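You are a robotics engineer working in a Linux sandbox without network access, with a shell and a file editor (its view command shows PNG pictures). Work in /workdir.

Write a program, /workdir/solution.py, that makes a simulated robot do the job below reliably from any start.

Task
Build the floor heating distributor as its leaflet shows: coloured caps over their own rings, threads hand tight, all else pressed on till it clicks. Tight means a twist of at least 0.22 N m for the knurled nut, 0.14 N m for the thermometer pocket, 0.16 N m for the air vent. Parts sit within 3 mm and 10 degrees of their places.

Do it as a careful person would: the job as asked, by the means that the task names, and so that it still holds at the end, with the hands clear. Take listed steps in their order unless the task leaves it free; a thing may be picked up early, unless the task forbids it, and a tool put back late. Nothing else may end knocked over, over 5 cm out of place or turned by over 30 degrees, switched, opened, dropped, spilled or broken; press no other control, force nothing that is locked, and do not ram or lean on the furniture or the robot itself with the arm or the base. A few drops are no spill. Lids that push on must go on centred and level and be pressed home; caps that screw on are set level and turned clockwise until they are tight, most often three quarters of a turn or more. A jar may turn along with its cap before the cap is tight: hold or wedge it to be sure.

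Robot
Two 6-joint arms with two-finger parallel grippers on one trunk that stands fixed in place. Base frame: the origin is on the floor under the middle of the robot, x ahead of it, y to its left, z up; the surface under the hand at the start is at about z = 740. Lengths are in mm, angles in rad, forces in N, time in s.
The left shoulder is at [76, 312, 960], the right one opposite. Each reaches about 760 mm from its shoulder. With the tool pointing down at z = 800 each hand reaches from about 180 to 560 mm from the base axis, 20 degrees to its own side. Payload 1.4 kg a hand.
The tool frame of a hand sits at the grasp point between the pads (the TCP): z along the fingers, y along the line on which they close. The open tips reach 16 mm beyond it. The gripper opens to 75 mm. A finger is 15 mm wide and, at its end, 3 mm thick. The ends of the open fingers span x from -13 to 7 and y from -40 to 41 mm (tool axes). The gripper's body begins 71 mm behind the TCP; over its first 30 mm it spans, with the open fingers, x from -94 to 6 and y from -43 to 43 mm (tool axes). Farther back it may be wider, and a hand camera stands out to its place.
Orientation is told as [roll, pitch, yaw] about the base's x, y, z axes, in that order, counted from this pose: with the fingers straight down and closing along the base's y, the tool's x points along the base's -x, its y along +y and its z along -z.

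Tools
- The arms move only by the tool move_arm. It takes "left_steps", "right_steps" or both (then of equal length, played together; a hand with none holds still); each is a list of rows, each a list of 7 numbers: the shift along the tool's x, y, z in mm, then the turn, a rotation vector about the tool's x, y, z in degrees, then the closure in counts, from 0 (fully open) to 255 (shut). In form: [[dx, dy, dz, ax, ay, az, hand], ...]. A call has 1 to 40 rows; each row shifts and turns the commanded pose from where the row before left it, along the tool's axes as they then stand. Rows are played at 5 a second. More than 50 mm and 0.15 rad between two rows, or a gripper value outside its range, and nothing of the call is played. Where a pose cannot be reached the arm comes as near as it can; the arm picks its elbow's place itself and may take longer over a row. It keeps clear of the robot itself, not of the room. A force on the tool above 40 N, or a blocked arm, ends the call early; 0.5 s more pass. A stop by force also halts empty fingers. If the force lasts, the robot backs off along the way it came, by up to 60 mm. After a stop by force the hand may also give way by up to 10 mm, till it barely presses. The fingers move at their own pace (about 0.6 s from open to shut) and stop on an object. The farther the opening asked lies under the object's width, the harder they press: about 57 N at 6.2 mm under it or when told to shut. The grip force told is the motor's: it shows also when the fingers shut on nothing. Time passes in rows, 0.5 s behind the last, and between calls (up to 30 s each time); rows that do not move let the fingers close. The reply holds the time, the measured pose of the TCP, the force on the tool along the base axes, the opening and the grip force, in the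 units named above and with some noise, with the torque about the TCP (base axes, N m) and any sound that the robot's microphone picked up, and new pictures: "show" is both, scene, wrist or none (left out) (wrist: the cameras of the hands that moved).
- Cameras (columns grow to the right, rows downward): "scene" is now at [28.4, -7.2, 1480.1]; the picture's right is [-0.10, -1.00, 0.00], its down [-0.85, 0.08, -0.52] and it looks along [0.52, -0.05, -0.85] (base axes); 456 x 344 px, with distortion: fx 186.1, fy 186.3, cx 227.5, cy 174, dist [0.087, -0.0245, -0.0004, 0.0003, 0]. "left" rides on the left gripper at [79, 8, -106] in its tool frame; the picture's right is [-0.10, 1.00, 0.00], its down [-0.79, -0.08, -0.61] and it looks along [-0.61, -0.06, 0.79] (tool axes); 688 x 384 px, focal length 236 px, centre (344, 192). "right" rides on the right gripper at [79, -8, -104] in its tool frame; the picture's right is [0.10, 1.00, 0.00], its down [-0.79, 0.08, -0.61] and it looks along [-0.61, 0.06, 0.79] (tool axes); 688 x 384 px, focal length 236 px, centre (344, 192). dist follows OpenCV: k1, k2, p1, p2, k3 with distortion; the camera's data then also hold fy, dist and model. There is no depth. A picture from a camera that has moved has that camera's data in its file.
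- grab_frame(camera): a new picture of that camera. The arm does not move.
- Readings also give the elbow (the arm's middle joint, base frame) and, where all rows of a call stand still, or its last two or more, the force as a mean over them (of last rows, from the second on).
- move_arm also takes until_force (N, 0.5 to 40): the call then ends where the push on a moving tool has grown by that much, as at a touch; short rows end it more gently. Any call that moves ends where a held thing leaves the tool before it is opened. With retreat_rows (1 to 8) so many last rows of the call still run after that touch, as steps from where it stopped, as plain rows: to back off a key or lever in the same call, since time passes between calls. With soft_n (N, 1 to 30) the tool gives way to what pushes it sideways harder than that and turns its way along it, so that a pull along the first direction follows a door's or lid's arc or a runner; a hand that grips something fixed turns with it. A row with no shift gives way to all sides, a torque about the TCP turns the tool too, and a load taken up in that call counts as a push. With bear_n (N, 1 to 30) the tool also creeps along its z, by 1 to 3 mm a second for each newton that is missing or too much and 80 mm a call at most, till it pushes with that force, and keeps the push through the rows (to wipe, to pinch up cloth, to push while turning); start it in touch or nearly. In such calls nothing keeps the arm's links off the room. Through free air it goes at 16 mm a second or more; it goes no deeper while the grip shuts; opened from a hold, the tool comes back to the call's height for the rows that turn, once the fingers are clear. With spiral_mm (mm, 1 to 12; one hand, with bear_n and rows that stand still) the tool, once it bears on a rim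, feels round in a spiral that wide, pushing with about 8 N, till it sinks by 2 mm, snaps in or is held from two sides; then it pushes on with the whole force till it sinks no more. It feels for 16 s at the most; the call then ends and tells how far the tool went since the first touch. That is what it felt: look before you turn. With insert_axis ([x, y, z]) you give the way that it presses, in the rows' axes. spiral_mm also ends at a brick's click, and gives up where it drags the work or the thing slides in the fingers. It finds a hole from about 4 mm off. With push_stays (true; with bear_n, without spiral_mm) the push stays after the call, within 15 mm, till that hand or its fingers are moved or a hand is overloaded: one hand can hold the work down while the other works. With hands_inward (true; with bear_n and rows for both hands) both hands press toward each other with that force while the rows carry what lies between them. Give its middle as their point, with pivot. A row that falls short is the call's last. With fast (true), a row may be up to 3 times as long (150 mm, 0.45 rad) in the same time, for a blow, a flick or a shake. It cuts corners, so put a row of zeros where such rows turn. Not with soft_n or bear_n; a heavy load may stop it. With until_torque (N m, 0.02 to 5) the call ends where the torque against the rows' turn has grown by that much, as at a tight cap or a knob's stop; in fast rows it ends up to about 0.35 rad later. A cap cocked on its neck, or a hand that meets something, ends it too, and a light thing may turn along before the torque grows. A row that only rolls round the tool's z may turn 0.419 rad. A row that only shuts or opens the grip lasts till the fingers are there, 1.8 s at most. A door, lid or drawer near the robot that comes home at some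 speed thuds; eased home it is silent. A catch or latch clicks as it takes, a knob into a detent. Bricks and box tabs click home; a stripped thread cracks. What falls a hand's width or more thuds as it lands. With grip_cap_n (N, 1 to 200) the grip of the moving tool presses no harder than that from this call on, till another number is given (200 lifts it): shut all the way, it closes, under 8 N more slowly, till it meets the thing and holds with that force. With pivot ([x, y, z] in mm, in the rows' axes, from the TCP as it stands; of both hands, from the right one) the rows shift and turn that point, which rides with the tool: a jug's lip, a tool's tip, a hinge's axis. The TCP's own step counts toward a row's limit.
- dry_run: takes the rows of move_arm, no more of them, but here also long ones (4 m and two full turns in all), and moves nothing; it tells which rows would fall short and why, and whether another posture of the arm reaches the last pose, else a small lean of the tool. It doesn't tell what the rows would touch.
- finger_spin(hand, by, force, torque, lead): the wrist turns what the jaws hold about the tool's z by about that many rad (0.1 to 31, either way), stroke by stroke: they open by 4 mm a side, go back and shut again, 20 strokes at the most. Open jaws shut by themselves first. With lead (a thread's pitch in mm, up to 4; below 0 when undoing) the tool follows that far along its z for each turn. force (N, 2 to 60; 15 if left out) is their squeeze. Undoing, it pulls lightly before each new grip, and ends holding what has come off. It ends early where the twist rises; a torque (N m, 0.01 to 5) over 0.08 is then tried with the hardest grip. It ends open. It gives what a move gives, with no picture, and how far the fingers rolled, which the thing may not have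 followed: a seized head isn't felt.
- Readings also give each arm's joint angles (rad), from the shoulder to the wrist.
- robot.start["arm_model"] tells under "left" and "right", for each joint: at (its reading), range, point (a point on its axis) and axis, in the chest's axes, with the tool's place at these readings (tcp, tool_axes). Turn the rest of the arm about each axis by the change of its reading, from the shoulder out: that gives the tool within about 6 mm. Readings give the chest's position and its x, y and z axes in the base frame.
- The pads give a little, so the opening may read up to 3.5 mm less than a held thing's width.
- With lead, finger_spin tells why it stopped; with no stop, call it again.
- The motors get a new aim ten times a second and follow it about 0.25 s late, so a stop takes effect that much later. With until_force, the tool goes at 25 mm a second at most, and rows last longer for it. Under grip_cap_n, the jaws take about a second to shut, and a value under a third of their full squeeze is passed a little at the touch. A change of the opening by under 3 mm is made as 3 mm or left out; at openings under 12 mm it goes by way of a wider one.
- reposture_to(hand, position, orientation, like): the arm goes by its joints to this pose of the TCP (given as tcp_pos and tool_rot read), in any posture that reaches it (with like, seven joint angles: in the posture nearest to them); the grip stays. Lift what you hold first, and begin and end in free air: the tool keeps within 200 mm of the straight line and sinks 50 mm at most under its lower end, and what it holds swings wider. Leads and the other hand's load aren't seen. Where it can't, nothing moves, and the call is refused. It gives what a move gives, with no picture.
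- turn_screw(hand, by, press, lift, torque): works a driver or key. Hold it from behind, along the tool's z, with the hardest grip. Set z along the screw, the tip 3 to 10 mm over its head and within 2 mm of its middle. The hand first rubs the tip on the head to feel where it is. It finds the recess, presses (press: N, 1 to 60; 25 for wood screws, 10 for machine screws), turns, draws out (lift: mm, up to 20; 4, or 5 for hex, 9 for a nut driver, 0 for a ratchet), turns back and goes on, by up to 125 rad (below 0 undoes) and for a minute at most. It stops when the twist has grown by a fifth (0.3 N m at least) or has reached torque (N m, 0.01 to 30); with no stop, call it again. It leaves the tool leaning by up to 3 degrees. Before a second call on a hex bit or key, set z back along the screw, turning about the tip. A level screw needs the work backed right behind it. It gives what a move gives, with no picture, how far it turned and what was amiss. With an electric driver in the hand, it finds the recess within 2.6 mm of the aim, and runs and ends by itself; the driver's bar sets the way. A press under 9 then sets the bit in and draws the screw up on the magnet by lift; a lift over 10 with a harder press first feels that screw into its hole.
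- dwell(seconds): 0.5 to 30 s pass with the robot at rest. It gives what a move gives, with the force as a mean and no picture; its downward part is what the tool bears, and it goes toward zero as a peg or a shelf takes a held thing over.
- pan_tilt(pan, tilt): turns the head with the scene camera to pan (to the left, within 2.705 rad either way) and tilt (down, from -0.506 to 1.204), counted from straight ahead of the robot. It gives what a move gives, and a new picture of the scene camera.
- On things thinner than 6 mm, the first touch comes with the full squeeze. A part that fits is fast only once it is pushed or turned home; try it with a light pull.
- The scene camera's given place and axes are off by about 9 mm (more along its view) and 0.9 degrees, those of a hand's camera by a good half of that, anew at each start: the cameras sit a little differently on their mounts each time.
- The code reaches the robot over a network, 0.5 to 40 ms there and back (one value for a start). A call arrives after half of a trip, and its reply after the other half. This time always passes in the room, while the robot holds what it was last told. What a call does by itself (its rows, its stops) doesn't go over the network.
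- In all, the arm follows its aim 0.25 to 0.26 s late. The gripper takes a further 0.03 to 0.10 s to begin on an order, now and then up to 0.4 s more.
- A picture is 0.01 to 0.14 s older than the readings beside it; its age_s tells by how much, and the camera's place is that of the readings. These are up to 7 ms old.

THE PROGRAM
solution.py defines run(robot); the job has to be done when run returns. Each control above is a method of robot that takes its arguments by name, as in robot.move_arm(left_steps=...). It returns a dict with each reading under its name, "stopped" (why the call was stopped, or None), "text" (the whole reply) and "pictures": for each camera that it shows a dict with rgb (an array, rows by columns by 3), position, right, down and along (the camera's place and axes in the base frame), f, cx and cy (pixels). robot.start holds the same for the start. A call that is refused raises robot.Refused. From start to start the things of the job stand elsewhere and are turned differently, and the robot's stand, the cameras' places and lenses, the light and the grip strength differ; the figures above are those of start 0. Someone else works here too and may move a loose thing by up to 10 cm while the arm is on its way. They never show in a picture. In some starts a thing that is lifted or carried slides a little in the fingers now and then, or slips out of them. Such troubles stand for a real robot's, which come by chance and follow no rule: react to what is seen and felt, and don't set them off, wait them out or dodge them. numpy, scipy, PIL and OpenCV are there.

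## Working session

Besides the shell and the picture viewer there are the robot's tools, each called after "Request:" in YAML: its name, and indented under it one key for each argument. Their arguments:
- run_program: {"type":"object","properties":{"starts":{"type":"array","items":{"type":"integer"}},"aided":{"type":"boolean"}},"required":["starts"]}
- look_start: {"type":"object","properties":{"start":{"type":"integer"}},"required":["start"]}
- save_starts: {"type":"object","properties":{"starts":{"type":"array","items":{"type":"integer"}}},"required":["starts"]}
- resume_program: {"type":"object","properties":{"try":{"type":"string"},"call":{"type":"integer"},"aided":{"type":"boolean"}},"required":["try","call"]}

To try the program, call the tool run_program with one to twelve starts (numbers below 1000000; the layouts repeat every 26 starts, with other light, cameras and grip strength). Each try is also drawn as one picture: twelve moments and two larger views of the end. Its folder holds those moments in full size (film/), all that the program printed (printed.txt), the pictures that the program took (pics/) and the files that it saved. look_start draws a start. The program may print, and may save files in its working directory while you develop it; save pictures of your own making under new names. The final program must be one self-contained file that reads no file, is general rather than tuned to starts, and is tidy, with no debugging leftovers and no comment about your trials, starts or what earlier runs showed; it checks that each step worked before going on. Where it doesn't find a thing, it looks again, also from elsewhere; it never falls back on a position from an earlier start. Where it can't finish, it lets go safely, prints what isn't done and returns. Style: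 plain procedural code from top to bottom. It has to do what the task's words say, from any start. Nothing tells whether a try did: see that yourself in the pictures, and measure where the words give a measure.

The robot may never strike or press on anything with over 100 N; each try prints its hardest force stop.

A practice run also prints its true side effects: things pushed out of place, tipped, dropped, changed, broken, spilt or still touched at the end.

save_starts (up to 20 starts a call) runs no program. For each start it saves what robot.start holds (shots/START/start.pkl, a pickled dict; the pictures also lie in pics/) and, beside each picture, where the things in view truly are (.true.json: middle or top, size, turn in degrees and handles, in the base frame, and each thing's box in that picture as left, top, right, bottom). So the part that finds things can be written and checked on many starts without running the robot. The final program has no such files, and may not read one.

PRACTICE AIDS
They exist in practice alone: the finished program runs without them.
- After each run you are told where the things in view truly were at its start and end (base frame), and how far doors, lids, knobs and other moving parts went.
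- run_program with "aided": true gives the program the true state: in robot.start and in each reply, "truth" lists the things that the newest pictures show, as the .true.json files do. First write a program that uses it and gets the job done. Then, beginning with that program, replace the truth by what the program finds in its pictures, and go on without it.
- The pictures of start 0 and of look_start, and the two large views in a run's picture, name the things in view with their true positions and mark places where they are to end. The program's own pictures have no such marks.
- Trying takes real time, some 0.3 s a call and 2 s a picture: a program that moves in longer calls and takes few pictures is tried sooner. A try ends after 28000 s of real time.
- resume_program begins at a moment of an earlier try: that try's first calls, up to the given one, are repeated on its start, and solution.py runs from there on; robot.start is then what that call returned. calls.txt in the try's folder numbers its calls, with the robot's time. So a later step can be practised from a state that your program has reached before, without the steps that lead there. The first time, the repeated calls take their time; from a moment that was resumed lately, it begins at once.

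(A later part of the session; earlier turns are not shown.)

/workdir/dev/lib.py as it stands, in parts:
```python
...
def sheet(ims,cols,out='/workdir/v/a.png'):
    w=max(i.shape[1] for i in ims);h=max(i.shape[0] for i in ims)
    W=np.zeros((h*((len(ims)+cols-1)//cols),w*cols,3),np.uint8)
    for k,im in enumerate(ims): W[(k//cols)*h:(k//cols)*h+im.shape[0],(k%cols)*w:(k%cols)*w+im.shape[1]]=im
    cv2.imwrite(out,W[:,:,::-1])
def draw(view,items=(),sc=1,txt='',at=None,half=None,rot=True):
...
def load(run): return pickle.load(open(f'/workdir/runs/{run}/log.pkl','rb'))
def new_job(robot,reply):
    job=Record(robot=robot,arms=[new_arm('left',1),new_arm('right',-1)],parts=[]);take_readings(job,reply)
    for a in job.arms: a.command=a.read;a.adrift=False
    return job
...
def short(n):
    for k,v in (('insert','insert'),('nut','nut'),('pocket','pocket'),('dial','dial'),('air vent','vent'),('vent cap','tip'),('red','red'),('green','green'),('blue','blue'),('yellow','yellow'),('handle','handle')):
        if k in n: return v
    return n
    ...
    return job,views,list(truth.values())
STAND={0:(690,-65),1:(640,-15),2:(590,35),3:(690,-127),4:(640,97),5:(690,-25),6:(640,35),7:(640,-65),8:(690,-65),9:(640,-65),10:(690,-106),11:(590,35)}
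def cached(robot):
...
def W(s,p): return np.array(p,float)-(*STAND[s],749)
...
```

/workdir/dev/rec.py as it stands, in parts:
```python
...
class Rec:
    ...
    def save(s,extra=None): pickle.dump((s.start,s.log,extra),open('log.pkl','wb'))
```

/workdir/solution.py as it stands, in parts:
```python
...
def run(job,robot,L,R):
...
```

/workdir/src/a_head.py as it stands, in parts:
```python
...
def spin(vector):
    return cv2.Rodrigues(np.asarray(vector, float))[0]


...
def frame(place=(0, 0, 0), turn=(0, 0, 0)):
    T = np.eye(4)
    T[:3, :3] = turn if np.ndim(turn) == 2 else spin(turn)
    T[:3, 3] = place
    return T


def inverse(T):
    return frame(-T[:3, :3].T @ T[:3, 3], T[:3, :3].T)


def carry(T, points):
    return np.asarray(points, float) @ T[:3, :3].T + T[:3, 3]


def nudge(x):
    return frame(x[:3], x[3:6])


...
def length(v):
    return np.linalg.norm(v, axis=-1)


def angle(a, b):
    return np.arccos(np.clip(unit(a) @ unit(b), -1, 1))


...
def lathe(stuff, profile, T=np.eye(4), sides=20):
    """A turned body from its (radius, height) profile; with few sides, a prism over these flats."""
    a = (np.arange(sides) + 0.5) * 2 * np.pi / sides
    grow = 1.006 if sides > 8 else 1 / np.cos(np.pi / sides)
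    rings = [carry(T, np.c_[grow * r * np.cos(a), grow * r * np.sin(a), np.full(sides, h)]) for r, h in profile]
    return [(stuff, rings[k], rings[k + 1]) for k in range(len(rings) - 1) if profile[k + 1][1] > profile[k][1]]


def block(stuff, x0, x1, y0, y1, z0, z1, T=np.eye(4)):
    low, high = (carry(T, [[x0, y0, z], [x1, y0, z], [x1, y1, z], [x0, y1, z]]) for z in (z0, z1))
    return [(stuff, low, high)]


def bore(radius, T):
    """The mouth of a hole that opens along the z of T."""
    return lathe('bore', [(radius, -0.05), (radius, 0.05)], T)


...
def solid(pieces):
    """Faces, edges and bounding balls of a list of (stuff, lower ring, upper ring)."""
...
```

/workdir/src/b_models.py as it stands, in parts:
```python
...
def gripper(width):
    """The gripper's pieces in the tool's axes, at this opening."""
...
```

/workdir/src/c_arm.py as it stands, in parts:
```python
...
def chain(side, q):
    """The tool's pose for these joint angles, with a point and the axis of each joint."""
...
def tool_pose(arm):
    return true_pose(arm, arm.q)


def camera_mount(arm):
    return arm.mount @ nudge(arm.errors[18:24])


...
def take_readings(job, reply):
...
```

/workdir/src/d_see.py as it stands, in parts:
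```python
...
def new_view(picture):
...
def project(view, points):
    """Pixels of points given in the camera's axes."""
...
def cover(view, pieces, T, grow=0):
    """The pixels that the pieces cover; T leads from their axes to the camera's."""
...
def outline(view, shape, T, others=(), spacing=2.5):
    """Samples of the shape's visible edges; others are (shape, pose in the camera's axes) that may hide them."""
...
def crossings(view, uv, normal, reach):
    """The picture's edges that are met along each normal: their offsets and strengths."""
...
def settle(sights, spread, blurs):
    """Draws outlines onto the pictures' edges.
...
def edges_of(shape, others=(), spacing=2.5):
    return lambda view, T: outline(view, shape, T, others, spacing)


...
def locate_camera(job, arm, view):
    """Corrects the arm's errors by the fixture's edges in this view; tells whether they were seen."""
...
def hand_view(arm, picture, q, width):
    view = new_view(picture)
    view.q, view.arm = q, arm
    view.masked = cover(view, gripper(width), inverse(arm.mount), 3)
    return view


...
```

```bash
cd /workdir; for s in 7 8 9; do echo == $s; grep -v -e inhand -e LOOK -e gripped -e '^at' -e ' err' runs/016_start$s/out.txt | cut -c1-130 | sed 's/  */ /g' | awk '!/^ s[0-9]/ || /stop/ || NR%4==0'; done; echo == 3;  grep -e "LOOK" runs/016_start3/out.txt | cut -c1-200| sed 's/  */ /g'; cat runs/016_start5/out.txt; python3 - <<'E'
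import pickle,collections,re
o=pickle.load(open('/workdir/runs/016_start10/probe.pkl','rb'))
c=collections.Counter(re.sub(r'-?[\d.]+','#',t)[:330] for _,_,t in o)
for k,v in c.most_common(6): print(v,k)
E
```

```text
== 7
lower -1 [ -0.89 -154.89 54.64] [ 0.9 0.7 -0.2] 
lower -4 [ -0.69 -154.89 53.23] [0.3 0.6 0.1] 
lower -7 [ -0.59 -154.61 50.94] [-0.8 -0.8 -0.2] 
lower -10 [ -1.01 -155.31 48.64] [-1.7 0.2 3.2] 
 true [([-1.0, -155.0, 83.0], 0, -81.0)]
 true [([-1.0, -155.0, 83.0], 0, -81.0)]
 s1 t=39.2 34.4..-34.9 sum 139 [ -1.1 -153.9 89.6] F [-3.1 -1.5 -0.2] Tz 0.07 w 30.8 50.8 
 true [([-1.0, -155.0, 81.0], 0, -66.0)]
 s8 t=87.9 34.5..-34.6 sum 623 [ -0.2 -153.4 89. ] F [-3.9 -1.3 -0.4] Tz 0.07 w 30.9 50.8 
 true [([-1.0, -155.0, 80.0], 0, -54.0)]
 s11 t=111.0 34.3..-34.9 sum 830 [ 0. -153.4 90.7] F [8.7 1.7 2.7] Tz 0.03 w 30.7 50.7 
 true [([-1.0, -155.0, 78.0], 0, -42.0)]
 s15 t=140.9 34.0..9.0 sum 1061 [ 1.7 -152.5 89.9] F [ 0.8 0.1 -0.6] Tz -0.18 w 30.9 51.4 stopped in row 4 (right hand): the 
 fine 1: at -0.0 Tz 0.01 [-5.3 0.5 0.2] 30.9 
 fine 2: at 0.5 Tz 0.05 [-5. -0.5 0.6] 30.9 
 fine 3: at 0.8 Tz 0.14 [ 1.2 -0.7 0.7] 30.9 
 fine 4: at 1.9 Tz 0.19 [ 1.9 -0.2 0.7] 30.9 
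 true [([-1.0, -155.0, 78.0], 0, -69.0)]
lower -2 [ 1.07 -154.42 111.57] [-2.1 0.4 2.2] 
lower -6 [ 3.98 -154.09 110.74] [0.1 0.2 4.3] 
lower -9 [ 5.3 -153.95 110.48] [-1.8 -0.8 5.5] 
 true [([7.0, -154.0, 119.0], 2, -132.0)]
press 3 t=173.0 foot [ 5.84 -154.2 111.55] axis [-0.4 0.02] F [-2. -0.6 2.8] lag [ 0.09 0.62 -0.58 3.46 0.5 0.57] 
press 6 t=174.5 foot [ 4.97 -153.64 110.32] axis [-0.14 0.14] F [0.9 0.8 7.8] lag [ 0.05 0.81 -0.19 5.69 0.64 0.78] 
press 9 t=176.1 foot [ 2.99 -153.96 108.08] axis [0.21 0.45] F [-0.3 0.5 9.1] lag [0.01 1.08 0.13 7.81 0.37 0.8 ] 
press 12 t=177.6 foot [ 2. -154.09 106.49] axis [0.23 0.33] F [-1.3 0. 14.5] lag [ 0.07 1.22 0.85 10.05 0.68 0.86] 
press 15 t=179.2 foot [ -0.43 -153.67 103.58] axis [0.43 0.46] F [ 0.2 0.8 18. ] lag [-0.06 1.6 0.78 12.61 0.57 0.78] 
press 18 t=180.7 foot [ -2.21 -153.97 101.64] axis [0.06 0.55] F [ 3.3 -1. 20.7] lag [-0.05 2.1 0.7 15.63 0.48 0.76] 
press 21 t=182.3 foot [ -3.9 -155.87 96.59] axis [0.57 0.58] F [ 2.3 1.1 22.9] lag [ 0.17 1.86 1.46 17.66 0.84 0.97] 
press 24 t=183.8 foot [ -5.3 -156.31 93.45] axis [0.26 0.1 ] F [ 1. 0.8 26.7] lag [ 0.18 2.43 1.44 20.56 1.41 0.77] 
 true [([4.0, -154.0, 119.0], 0, -128.0)]
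unloaded [ 5.04 -152.4 112.82] [-3.5 0.2 -0.5]
 true [([6.0, -154.0, 119.0], 3, -131.0)]
press -3 t=189.7 foot [ 13.57 -152.1 119.78] axis [-2.71 -0.62] F [ 1.7 0.1 -0.7] lag [ 0.03 0.04 -0.65 0.28 0.58 0.19] 
press -6 t=191.3 foot [ 33.13 -147.72 144.14] axis [-6.27 -0.97] F [-0.9 0. 0.3] lag [ 0.02 0.42 -0.82 0.54 0.68 0.49] 
 pulled []
 true []
== 8
lower -1 [ -0.6 -154.68 53.92] [-8.7 -2.5 -1.8] 
lower -4 [ -0.97 -155.12 50.52] [ 1.4 -0.4 -1.5] 
lower -7 [ -0.66 -155.66 50.01] [ 0.3 0.4 -0.6] 
lower -10 [ -0.32 -155.52 49.52] [6.2 1.2 3.6] 
 true [([0.0, -155.0, 83.0], 0, -83.0)]
 true [([0.0, -155.0, 83.0], 0, -83.0)]
 s1 t=37.7 34.0..-33.3 sum 135 [ -4.6 -154.5 87.1] F [-0.4 -0.7 -0.5] Tz 0.07 w 31.4 15.7 
 true [([-1.0, -155.0, 81.0], 0, -60.0)]
 s8 t=87.6 33.9..-34.2 sum 611 [ -4.7 -153.7 87.7] F [-3.1 -0.9 2.1] Tz 0.12 w 31.4 15.5 
 true [([-1.0, -155.0, 80.0], 0, -38.0)]
 s11 t=109.2 34.0..-33.8 sum 814 [ -3.2 -153.8 88.1] F [2.9 1.4 2. ] Tz 0.06 w 31.4 14.9 
 true [([-1.0, -155.0, 78.0], 0, -16.0)]
 s18 t=158.2 33.9..-33.5 sum 1287 [ -3.7 -154.1 85. ] F [-2.9 -0.6 -0.2] Tz 0.22 w 31.8 11.2 
 true [([-1.0, -155.0, 78.0], 0, -97.0)]
 s21 t=179.3 34.0..-33.7 sum 1490 [ -3.7 -153.4 84.1] F [-0.8 0.4 0.4] Tz 0.21 w 31.8 11.4 
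 fine 2: at 0.9 Tz 0.20 [ 2.5 -0.9 1.1] 31.5 
 fine 4: at 3.4 Tz 0.12 [ 5.8 -0.4 0.7] 31.5 
 fine 6: at 5.2 Tz 0.09 [-3.4 -0.1 -0.5] 31.4 
 fine 8: at 7.1 Tz 0.04 [-4.4 0.4 -0.1] 31.4 
 fine 12: at 10.9 Tz 0.15 [-1.2 -0.5 0.6] 31.2 
 fine 16: at 14.9 Tz 0.24 [ 4.6 -0.3 0.6] 31.4 
 fine 24: at 22.8 Tz 0.20 [ 2.1 0.2 -0.5] 31.5 
 true [([-1.0, -155.0, 78.0], 0, -97.0)]
lower -2 [ 0.37 -155.29 110.43] [4. 0.6 0.8] 
lower -6 [ 1.45 -155.57 108.75] [ 1.8 -0.5 0.8] 
lower -9 [ 1.31 -155.48 106.34] [-0.8 0.3 1.2] 
lower -12 [ 1.11 -154.9 101.56] [2.9 0.4 0.5] 
 true [([-1.0, -155.0, 110.0], 0, 138.0)]
press 3 t=235.5 foot [ 0.24 -154.5 101.15] axis [0.25 0.09] F [-0.3 -0.2 2.7] lag [-0.08 0.27 0.27 2.35 0.01 0.06] 
press 6 t=237.0 foot [ -0.46 -153.29 99.96] axis [0.19 0.09] F [6.1 0.6 5.4] lag [-0.1 0.6 0.49 5. 0.11 0.13] 
press 9 t=238.5 foot [ -2.63 -152.58 97.42] axis [0.75 0.28] F [-0.8 0. 8.4] lag [-0.17 0.76 1.11 6.77 -0.24 -0.07] 
press 12 t=240.1 foot [ -3.14 -152.58 95.46] axis [0.35 0.26] F [ 2.6 0.5 14.2] lag [-0.03 1.08 1.29 9.81 -0.01 0.18] 
press 15 t=241.6 foot [ -5.55 -152.87 91.96] axis [0.67 0.48] F [ 3. 0.5 17.4] lag [-0.09 1.55 1.13 12.28 -0.22 0.2 ] 
press 18 t=243.1 foot [ -6.18 -152.98 90.12] axis [-0.06 0.36] F [ 1.4 0.2 19. ] lag [-0.08 2.15 0.81 15.87 -0.22 0.18] 
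press 21 t=244.7 foot [ -6.69 -153.64 87.13] axis [-0.06 0.44] F [ 6. 0.9 22. ] lag [-0.03 2.39 0.96 18.61 -0.25 0.28] [
 true [([-1.0, -155.0, 109.0], 1, 138.0)]
unloaded [ 1.24 -155.2 101.97] [-0.8 -0.5 -4.7]
 true [([-1.0, -155.0, 109.0], 1, 138.0)]
press -3 t=250.1 foot [ 2.29 -154.38 102.38] axis [-0.46 0.27] F [-2.8 -0.7 -5.3] lag [-0.12 -0.14 -0.59 -1.98 -0.14 0.34] 
press -6 t=251.6 foot [ 2.78 -153.88 103.86] axis [-0.35 0.31] F [ 1.5 0.5 -6.8] lag [-0.09 -0.49 -0.7 -4.78 -0.06 0.49] 
 pulled [([-1.0, -155.0, 109.0], 1, 139.0)]
 true [([-1.0, -155.0, 109.0], 0, 140.0)]
== 9
lower -1 [ -0.13 -153.98 55.34] [-1.1 0.2 -0.1] 
lower -4 [ 0.11 -154.58 52.01] [ 0.1 -0.3 -0.4] 
lower -7 [ -0.66 -155.02 49.1 ] [2.9 0. 2.5] 
lower -10 [ -0.75 -154.82 48.3 ] [ 0.3 -1.3 7.5] 
 true [([0.0, -155.0, 83.0], 0, -81.0)]
 true [([0.0, -155.0, 83.0], 0, -80.0)]
 s0 t=33.2 34.6..-0.1 sum 35 [ 1.7 -154. 90.3] F [ 1.5 0.2 -0.8] Tz -0.03 w 30.8 50.0 stopped in row 11 (right hand): the to
 fine 1: at 0.5 Tz 0.07 [ 3.6 -0.4 3.4] 31.0 
 fine 2: at 1.3 Tz 0.06 [ 2.4 -0.4 2.1] 31.0 
 fine 3: at 2.0 Tz 0.02 [-4.9 -0.1 0.2] 31.0 
 fine 4: at 3.1 Tz 0.05 [2.8 0.6 3.1] 31.0 
 fine 5: at 4.1 Tz 0.04 [ 2.9 -0.4 1.5] 31.0 
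 fine 6: at 5.2 Tz 0.08 [3.6 0. 2.5] 31.0 
 fine 7: at 6.1 Tz 0.06 [3.1 0.7 1.4] 31.0 
 fine 8: at 7.2 Tz 0.05 [ 3.7 -0.4 1.9] 31.0 
 fine 9: at 8.2 Tz 0.03 [ 3. -0.6 1.8] 31.0 
 fine 10: at 9.1 Tz 0.01 [ 2.6 -0.8 3.5] 31.0 
 fine 11: at 10.5 Tz 0.09 [4.5 0.3 2.2] 31.0 
 fine 12: at 11.2 Tz 0.05 [ 2.2 -0.2 3.9] 31.0 
 fine 14: at 13.1 Tz -0.01 [-4.6 -0.5 0.9] 31.0 
 fine 16: at 15.0 Tz 0.08 [ 4. -0.3 2.5] 31.0 
 fine 18: at 17.5 Tz 0.02 [ 4.2 -0.4 2.5] 31.0 
 fine 20: at 18.9 Tz 0.05 [-1.2 -0.5 0.9] 31.0 
 fine 23: at 22.3 Tz 0.03 [-3.6 -1.5 -0.9] 31.0 
 fine 26: at 25.2 Tz 0.00 [-4.3 -1.5 0.4] 31.0 
 fine 30: at 29.0 Tz 0.06 [-3. -1. -0.7] 31.0 
 fine 35: at 34.0 Tz 0.04 [4.5 0.5 1.6] 31.0 
 fine 40: at 39.0 Tz 0.05 [ 2. -1.2 1.4] 31.0 
 fine 45: at 44.2 Tz 0.03 [-3.5 -1.5 0.2] 31.0 
 fine 50: at 48.9 Tz 0.04 [-2.2 -0.7 1.2] 31.0 
 true [([0.0, -155.0, 82.0], 0, -165.0)]
== 3
LOOK 64 leaning pick True 0.45 tool [-175.83 -262.94 52.27] [('green', [-171.0, -253.0, 47.0], 21, -128.0)]
LOOK 71 put True 0.34 tool [-276.43 -272.62 56.26] []
LOOK 79 leaning pick True 0.48 tool [-179.77 -403.91 48.96] [('nut', [-175.0, -395.0, 42.0], 8, 155.0)]
LOOK 86 put True 0.36 tool [-276.97 -201.44 54.3 ] []
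1500 384.5551872253418
1274 every row is in reach
114 left hand would fall short: row # (row #: the arm would meet the robot's body; short by # mm and # rad; no clear posture reaches the last pose from here; it does with the tool turned by [#, #, #] rad about the base axes)
105 left hand would fall short: row # (row #: the arm would meet the robot's body; short by # mm and # rad; no clear posture reaches the last pose from here)
4 left hand would fall short: row # (row #: the arm would meet the robot's body; short by # mm and # rad; another posture of the arm reaches the last pose)
3 left hand would fall short: row # (row #: joint # at its end (# is at the shoulder); short by # mm and # rad; no clear posture reaches the last pose from here)
```

```bash
cd /workdir; cat > dev/t14.py <<'E'
from lib import *
import re
rows=[]
for s,side in((5,-1),(10,1)):
    for T,q,t in pickle.load(open(f'/workdir/runs/016_start{s}/probe.pkl','rb')):
        _,P,A=chain(side,q);o=np.array([60,300*side,0])
        cam=carry(T,(79,0,-106));rz=lambda p:(length((p-o)[:2]),p[2])
        rows.append([*q/DEG,*rz(P[3]),*rz(P[4]),*rz(cam),*rz(T[:3,3]),*rz(carry(T,(-44,0,-100))),side*T[1,3],T[0,3],'body' in t,'reach' not in t[:25] ])
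R=np.array(rows);bad=R[:,-2]>0;names='q1 q2 q3 q4 q5 q6 r4 z4 r5 z5 rc zc rt zt rg zg y x'.split()
print(bad.sum(),len(R))
W_=np.full((800,1200,3),255,np.uint8)
pairs=[('r4','z4'),('r5','z5'),('rc','zc'),('q2','q3'),('q4','q5'),('q5','q6'),('x','y'),('q3','q4'),('rg','zg'),('q4','q6'),('x','zt'),('rt','zt')]
for k,(a,b) in enumerate(pairs):
    x,y=R[:,names.index(a)],R[:,names.index(b)];ox,oy=k%4*300,k//4*266
    for m,col in((~bad,(150,150,255)),(bad,(255,0,0))):
        for u,v in zip(x[m],y[m]): cv2.circle(W_,(int(ox+10+280*(u-x.min())/np.ptp(x)),int(oy+250-230*(v-y.min())/np.ptp(y))),1,col,-1)
    cv2.putText(W_,f'{a} {x.min():.0f}..{x.max():.0f} {b} {y.min():.0f}..{y.max():.0f}',(ox+5,oy+14),0,.45,(0,0,0),1)
sheet([W_],1);np.save('probe.npy',R)
E
cd dev; python3 t14.py; tail -c 600 ../runs/016_start5/calls.txt | tail -2;  tail -2 ../runs/016_start10/calls.txt
```

```text
406 3000
1502 59.9 s dry_run
1503 60.0 s dry_run
1502 18.7 s dry_run
1503 18.7 s dry_run
```

View /workdir/v/a.png

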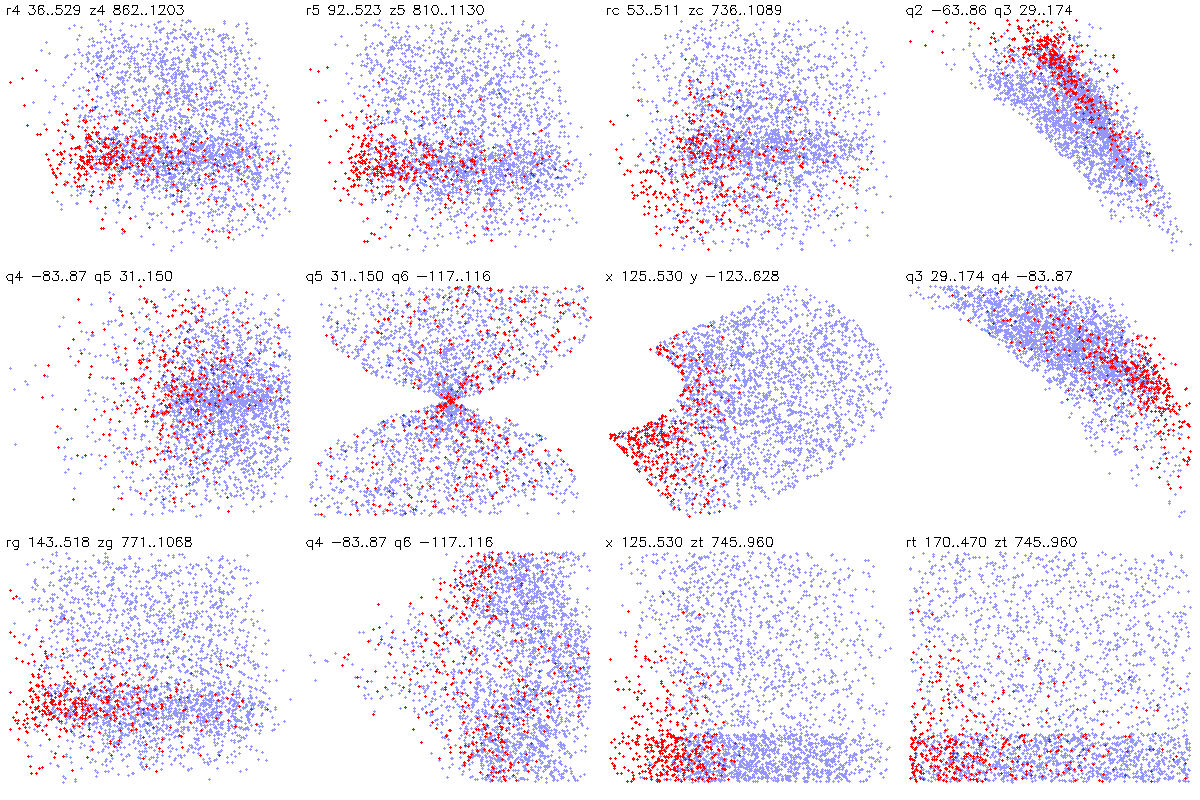

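```bash
cd /workdir; cat > dev/t15.py <<'E'
from lib import *
from scipy.optimize import minimize
pts=[];bad=[]
for s,side in((5,-1),(10,1)):
    for T,q,t in pickle.load(open(f'/workdir/runs/016_start{s}/probe.pkl','rb')):
        _,P,A=chain(side,q)
        pts.append(np.array([P[3],P[4],*carry(T,[(79,0,-106),(-44,0,-100),(0,0,0)])])*(1,side,1));bad.append('body' in t)
pts=np.array(pts);bad=np.array(bad)
def gap(p):
    d=np.stack([pts[...,0]-p[0],pts[...,2]-p[1]],-1);box=length(np.maximum(d,0))+np.minimum(d.max(-1),0)
    post=np.hypot(length(pts[...,:2]-(60,300)),np.maximum(pts[...,2]-p[8],0))-p[7]
    return (np.minimum(box,post)-np.r_[p[2:6],10]).min(1)
def cost(p): return np.logaddexp(0,np.where(bad,1,-1)*gap(p)/4).sum()+((p-p0)**2).sum()/3000
p0=np.array([160,890,45,45,20,55,0,45,960.])
r=minimize(cost,p0,method='Powell');p=r.x;g=gap(p);print(p,r.fun,(bad&(g>0)).sum(),(~bad&(g<0)).sum(),np.sort(g[bad])[-12:],np.sort(g[~bad])[:8])
for k in np.argsort(-g*bad)[:4]: print(g[k],pts[k].round().tolist())
E
cd dev; python3 t15.py
```

```text
[186.64 866.29  23.15  -3.55  -5.58  40.48  -0.    83.39 957.74] 346.4037972012174 43 48 [ 9.85 11.07 11.19 11.52 11.72 12.23 12.47 12.91 14.39 15.43 19.84 21.22] [-109.09 -106.63  -72.44  -67.62  -33.46  -28.31  -27.95  -24.96]
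21.216326686077934 [[172.0, 185.0, 1000.0], [212.0, 144.0, 954.0], [209.0, 161.0, 818.0], [222.0, 89.0, 917.0], [232.0, 31.0, 825.0]]
19.839372452785952 [[174.0, 455.0, 1036.0], [158.0, 434.0, 967.0], [232.0, 336.0, 1028.0], [190.0, 392.0, 927.0], [254.0, 307.0, 901.0]]
15.429426161535389 [[213.0, 74.0, 1057.0], [208.0, 82.0, 984.0], [216.0, 213.0, 945.0], [208.0, 93.0, 918.0], [212.0, 153.0, 827.0]]
14.386334106552887 [[217.0, 140.0, 1043.0], [213.0, 143.0, 969.0], [287.0, 257.0, 949.0], [224.0, 160.0, 906.0], [264.0, 221.0, 824.0]]
```

```bash
cd /workdir; cat > dev/t16.py <<'E'
from lib import *
def live(run):
    """views of a logged run, located as the program did"""
    s=int(run.split('start')[-1]);start,log,_=load(run);job=new_job(None,start)
    job.arms=[Record(**a) for a in pickle.load(open(f'/workdir/dev/cal{s}.pkl','rb'))];views=[]
    for k,(n,kw,r) in enumerate(log):
        if n=='grab_frame' and kw['camera']!='scene':
            arm=job.arms[kw['camera']=='right'];v=hand_view(arm,r['pictures'][arm.name],arm.q,arm.width);ok=locate_camera(job,arm,v)
            views.append(Record(rgb=v.rgb,camera=tool_pose(arm)@camera_mount(arm),tool=tool_pose(arm),mount=arm.mount,f=v.focal[0],centre=v.centre,width=arm.width,truth=r.get('truth'),ok=ok,call=k+1,s=s))
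        elif n!='grab_frame': take_readings(job,r)
    return views
if __name__=='__main__':
    pickle.dump({r:live(r) for r in ['016_start%d'%s for s in (1,2,3,4,6,7,8,9,11)]+['014_start11']},open('close.pkl','wb'))
E
cd dev; OMP_NUM_THREADS=1 python3 t16.py; cat >> lib.py <<'E'
def revive(c):
    v=new_view(dict(rgb=c.rgb,f=c.f,cx=c.centre[0]+.5,cy=c.centre[1]+.5));v.masked=cover(v,gripper(c.width),inverse(c.mount),3);v.__dict__.update({k:x for k,x in vars(c).items() if k!='centre'});return v
E
cat > t17.py <<'E'
from lib import *
C=pickle.load(open('close.pkl','rb'));ims=[]
for s,name,n in ((1,'handle',6),(4,'pocket',3),(3,'pocket',2),(1,'dial',3),(3,'dial',2),(4,'vent',3),(1,'tip',2),(4,'insert',2),(1,'vent',1)):
    c=[]
    for v in C[f'016_start{s}']:
        for t in v.truth:
            if short(t['name'])==name:
                p=carry(inverse(v.camera),W(s,t['centre']))
                if p[2]>50 and abs(p[0])<.5*p[2] and abs(p[1])<.6*p[2]: c.append((p[2],v,p,t))
    for d,v,p,t in sorted(c,key=lambda x:x[0])[:n]:
        h=int(236*40/d);ims.append(draw(v.rgb,sc=100/h,at=p[:2]/p[2]*v.f+v.centre,half=h,txt=f'{s} {d:.0f} {v.ok}'))
sheet(ims,6)
E
python3 t17.py
```

```text
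(no output)
```

View /workdir/v/a.png

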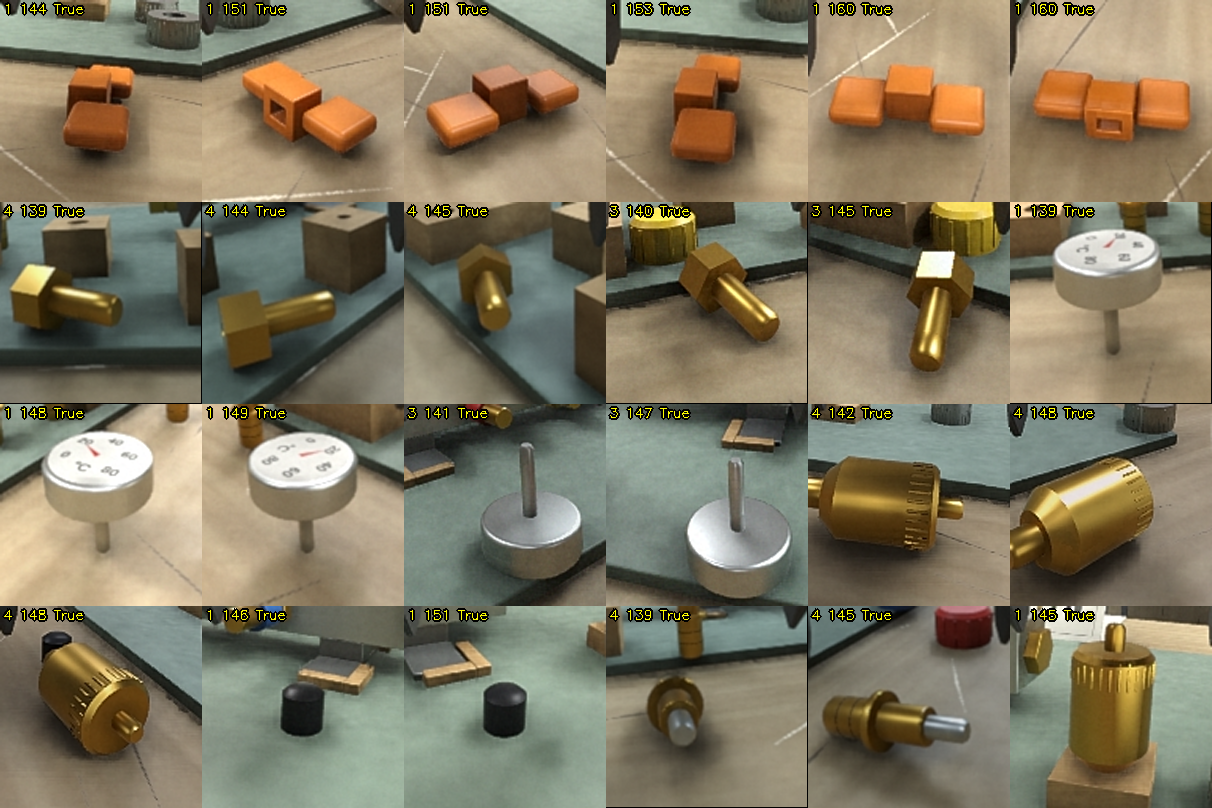

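```bash
cd /workdir; cat > dev/t18.py <<'E'
from lib import *
from scipy.optimize import minimize
C=pickle.load(open('close.pkl','rb'))
def rounded(stuff,x0,x1,t,z0,z1,c):
    ring=lambda y,e: np.array([[x0+e,y,z0+e],[x1-e,y,z0+e],[x1-e,y,z1-e],[x0+e,y,z1-e]])
    return block(stuff,x0,x1,-t,t,z0,z1)
M={
'handle':([9,9,18,9.2,30,3.5,5,24,3.8],lambda p:block('orange',-p[0],p[0],-p[1],p[1],0,p[2])+block('orange',p[3],p[4],-p[5],p[5],p[6],p[7])+block('orange',-p[4],-p[3],-p[5],p[5],p[6],p[7])+lathe('bore',[(p[8],-.05),(p[8],.05)],frame((0,0,0),np.pi*EX),4)),
'pocket':([5.5,28,12],lambda p:lathe('brass',[(p[0]-1,0),(p[0],1.2),(p[0],p[1])])+lathe('brass',[(p[2],p[1]),(p[2],42)],sides=6)),
'dial':([2.8,30.6,20.6,44],lambda p:lathe('steel',[(p[0],0),(p[0],p[1]),(p[2],p[1]),(p[2],p[3])])),
'vent':([5,9.4,7.3,17.7,15.8,54,3.4],lambda p:lathe('brass',[(p[0],0),(p[0],p[1]),(p[2],p[1]),(p[4],p[3]),(p[4],p[5]),(p[6],p[5]),(p[6],66)])),
'tip':([8.3,14,5],lambda p:lathe('black',[(p[0],0),(p[0],p[1]),(p[2],16)])),
'insert':([6.6,7.4,24,11,27,6.6,46,3.6],lambda p:lathe('brass',[(p[0],0),(p[1],1.2),(p[1],p[2]),(p[3],p[2]),(p[3],p[4]),(p[5],p[4]),(p[5],p[6])])+lathe('steel',[(p[7],p[6]),(p[7],60)])),
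'nut':([17,7.1,18],lambda p:lathe('steel',[(p[0],0),(p[0],p[2])])+bore(p[1],frame((0,0,p[2])))),
'green':([18.1,19.8,15.2,23],lambda p:lathe('green',[(p[0],0),(p[0],p[1]),(p[2],p[3])])),
}
H=dict(handle=24,pocket=42,dial=44,vent=66,tip=16,insert=60,nut=18,green=23)
def score(shape,P,views,blur=.8):
    t=n=0
    for v in views:
        o=outline(v,shape,inverse(v.camera)@P,spacing=1.2)
        if len(o.uv)>5: off,st=crossings(v,o.uv,o.normal,3);t+=(st*np.exp(-.5*(off/blur)**2)).max(1).sum();n+=len(st)
    return t/max(n,1)
def refine(shape,P,views,bl=(3,2,1.2,.8)):
    x,fit,_=settle([(v,inverse(v.camera)@P,np.eye(4),edges_of(shape,spacing=1.5)) for v in views],[3,3,3,.15,.15,.15],bl);return P@nudge(x)
ims=[]
for name in sys.argv[1:]:
    p,mk=M[name];p=np.array(p,float);shape=solid(mk(p));inst={}
    for run in ('016_start1','016_start3','016_start4'):
        for c in C[run]:
            for t in c.truth:
                if short(t['name'])==name and t['centre'][2]<790:
                    q=carry(inverse(c.camera),W(c.s,t['centre']))
                    if 50<q[2]<215 and abs(q[0])<.8*q[2] and abs(q[1])<.6*q[2] and c.width>70: inst.setdefault((c.s,tuple(t['centre']),t['tilt'],t['yaw']),[]).append(c)
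    I=[]
    for (s,c,tilt,yaw),cs in sorted(inst.items(),key=lambda x:-len(x[1]))[:3]:
        if len(cs)<2: continue
        vs=[revive(x) for x in cs[:5]];cand=[]
        for a in (np.arange(0,360,12) if 3<tilt<177 else [0]):
            for r in ([90] if name=='handle' else [0,30] if name=='pocket' else [0]):
                P=frame(W(s,c),spin(a*DEG*EZ)@spin(tilt*DEG*EY)@spin(r*DEG*EZ))@frame((0,0,-H[name]/2));cand.append((score(shape,P,vs,2.),P))
        cand=[refine(shape,P,vs) for _,P in sorted(cand,key=lambda x:-x[0])[:4]];I.append([max(cand,key=lambda P:score(shape,P,vs)),vs,W(s,c)])
    for it in range(3):
        for k in range(len(p)):
            d=np.arange(-3,4)*(.5,.25,.12)[it];sc=[sum(score(solid(mk(p+x*np.eye(len(p))[k])),P,vs)*len(vs) for P,vs,_ in I) for x in d];p[k]+=d[np.argmax(np.array(sc)-.002*abs(d))]
        shape=solid(mk(p))
        for i in I: i[0]=refine(shape,i[0],i[1],(1.2,.8))
    print(name,p,[(len(vs),round(score(shape,P,vs),2),(carry(P,(0,0,H[name]/2))-c).round(1).tolist(),round(angle(P[:3,2],EZ)/DEG)) for P,vs,c in I],flush=True)
    for P,vs,c in I[:2]:
        for v in vs[1:3 if len(I)>1 else 4]:
            T=inverse(v.camera)@P;q=carry(T,(0,0,H[name]/2));h=int(236*38/q[2]);ims.append(draw(v,[(outline(v,shape,T).uv,(255,0,255))],sc=120/h,at=project(v,q),half=h))
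sheet(ims[:20],5)
E
cd dev; OMP_NUM_THREADS=1 python3 t18.py handle pocket dial vent tip insert nut green
```

```text
handle [ 8.76  8.63 15.39  9.96 29.    2.75  3.63 24.    4.3 ] [(5, np.float64(0.38), [0.4, 0.4, 0.2], 90), (3, np.float64(0.12), [-0.4, 9.8, -2.2], 105)]
pocket [ 5.37 28.   12.  ] [(5, np.float64(0.12), [-1.4, 3.8, -1.6], 109), (5, np.float64(0.09), [-1.9, 0.4, 4.5], 86)]
dial [ 2.8 31.1 20.6 43.5] [(5, np.float64(0.4), [0.4, -0.0, -0.0], 0), (4, np.float64(0.12), [-1.6, -5.6, 1.5], 173)]
vent [ 3.5  10.4   6.42 17.7  15.8  54.    3.78] [(5, np.float64(0.28), [0.6, 6.3, 0.1], 90), (3, np.float64(0.34), [-0.1, 0.1, -0.0], 0)]
tip [ 8.3 14.   6. ] [(5, np.float64(0.06), [-5.2, -3.6, 6.3], 6), (3, np.float64(0.55), [-0.1, -0.0, 0.0], 0)]
insert [ 6.1   7.4  24.5  11.5  26.88  6.6  45.88  3.6 ] [(5, np.float64(0.37), [-0.3, -0.2, 0.6], 1), (5, np.float64(0.1), [0.6, 8.4, 2.9], 86), (4, np.float64(0.06), [0.8, -0.4, 0.2], 12)]
nut [17.    7.35 18.  ] [(5, np.float64(0.45), [0.2, -0.3, 0.3], 30), (5, np.float64(0.57), [-0.4, -0.5, 0.2], 0), (4, np.float64(0.41), [-0.2, -0.1, 0.1], 0)]
green [17.85 20.42 14.82 23.  ] [(5, np.float64(0.08), [-5.4, -5.9, 3.8], 30)]
```

View /workdir/v/a.png

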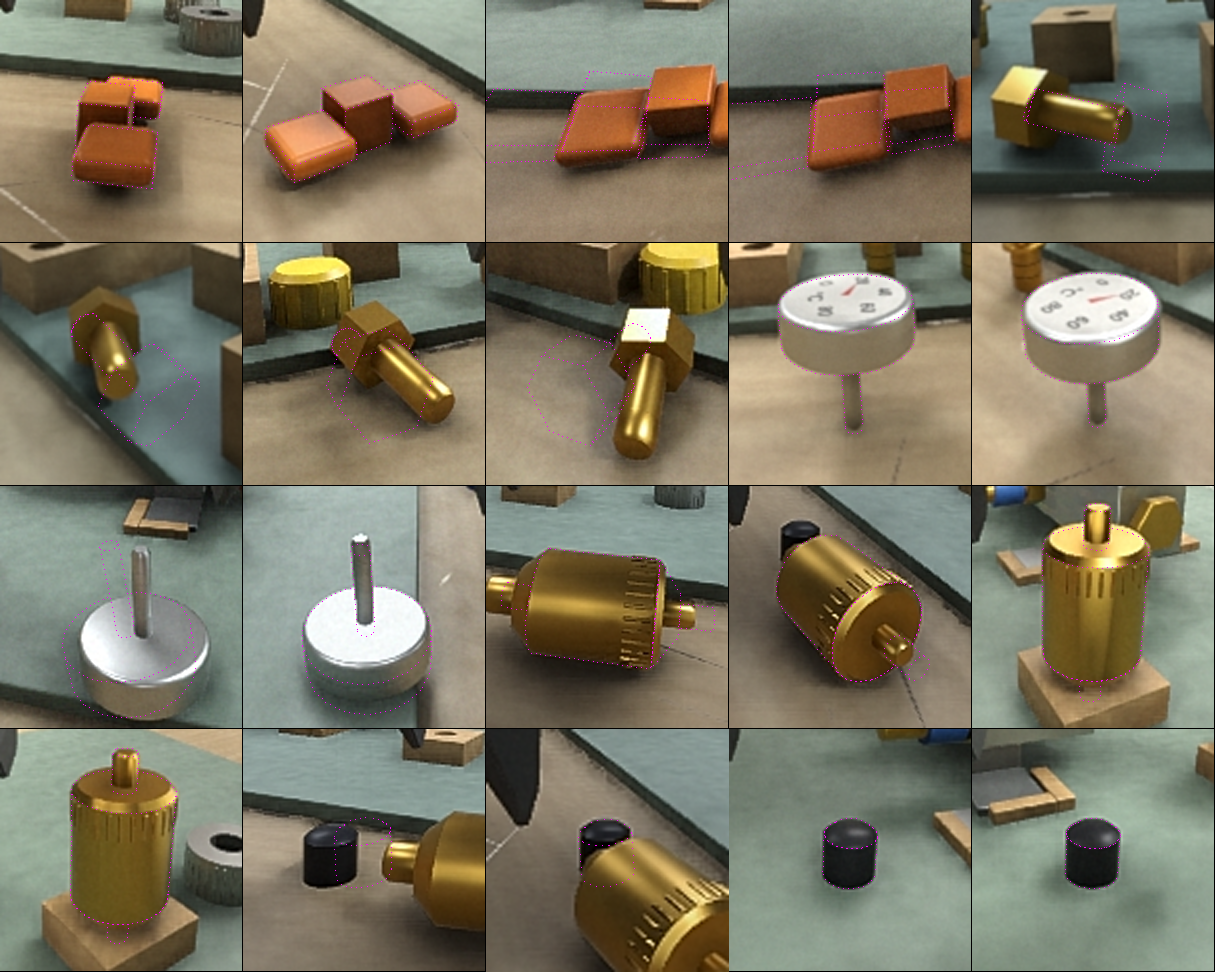

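```bash
cd /workdir/dev; sed -i 's/3:(690,-127),4:(640,97),5:(690,-25)/3:(690,-115),4:(640,85),5:(690,-15)/; s/10:(690,-106)/10:(690,-115)/' lib.py; sed -i "s/'handle':(\[9,9,18,9.2,30,3.5,5,24,3.8\]/'handle':([8.8,8.8,15.5,9.5,29.5,3,3.8,24,4.2]/; s/round(score(shape,P,vs),2)/float(round(score(shape,P,vs),2))/" t18.py; OMP_NUM_THREADS=1 python3 t18.py handle pocket dial vent tip insert nut green
```

```text
handle [ 8.67  8.43 15.25  9.38 29.5   2.5   3.8  23.88  4.08] [(5, 0.38, [0.4, 0.3, 0.3], 90), (3, 0.38, [-0.4, -1.0, 1.2], 123)]
pocket [ 5.62 28.   11.62] [(5, 0.37, [-0.3, 0.1, 0.2], 90), (5, 0.36, [0.6, 0.4, -0.4], 75)]
dial [ 2.68 31.1  20.6  43.5 ] [(5, 0.4, [0.4, -0.0, -0.0], 0), (4, 0.37, [-0.3, 0.2, 0.5], 180)]
vent [ 5.25  8.9   7.18 17.7  15.8  54.    3.65] [(5, 0.31, [0.1, -0.2, 0.0], 90), (3, 0.34, [-0.0, 0.1, 0.0], 0)]
tip [ 8.3  14.    5.75] [(4, 0.5, [0.7, -0.2, -0.1], 1), (3, 0.55, [-0.1, -0.0, 0.1], 1)]
insert [ 6.6   7.28 24.01 11.25 26.88  6.6  45.75  3.85] [(5, 0.36, [-0.3, -0.3, 0.7], 1), (5, 0.35, [-0.1, -0.2, -0.1], 0), (5, 0.33, [0.0, -0.3, 0.8], 80)]
nut [17.    7.35 18.  ] [(5, 0.45, [0.2, -0.3, 0.3], 30), (5, 0.57, [-0.4, -0.5, 0.2], 0), (4, 0.41, [-0.2, -0.1, 0.1], 0)]
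green [17.98 19.8  14.32 23.  ] [(5, 0.4, [-0.3, -0.2, 0.3], 22)]
```

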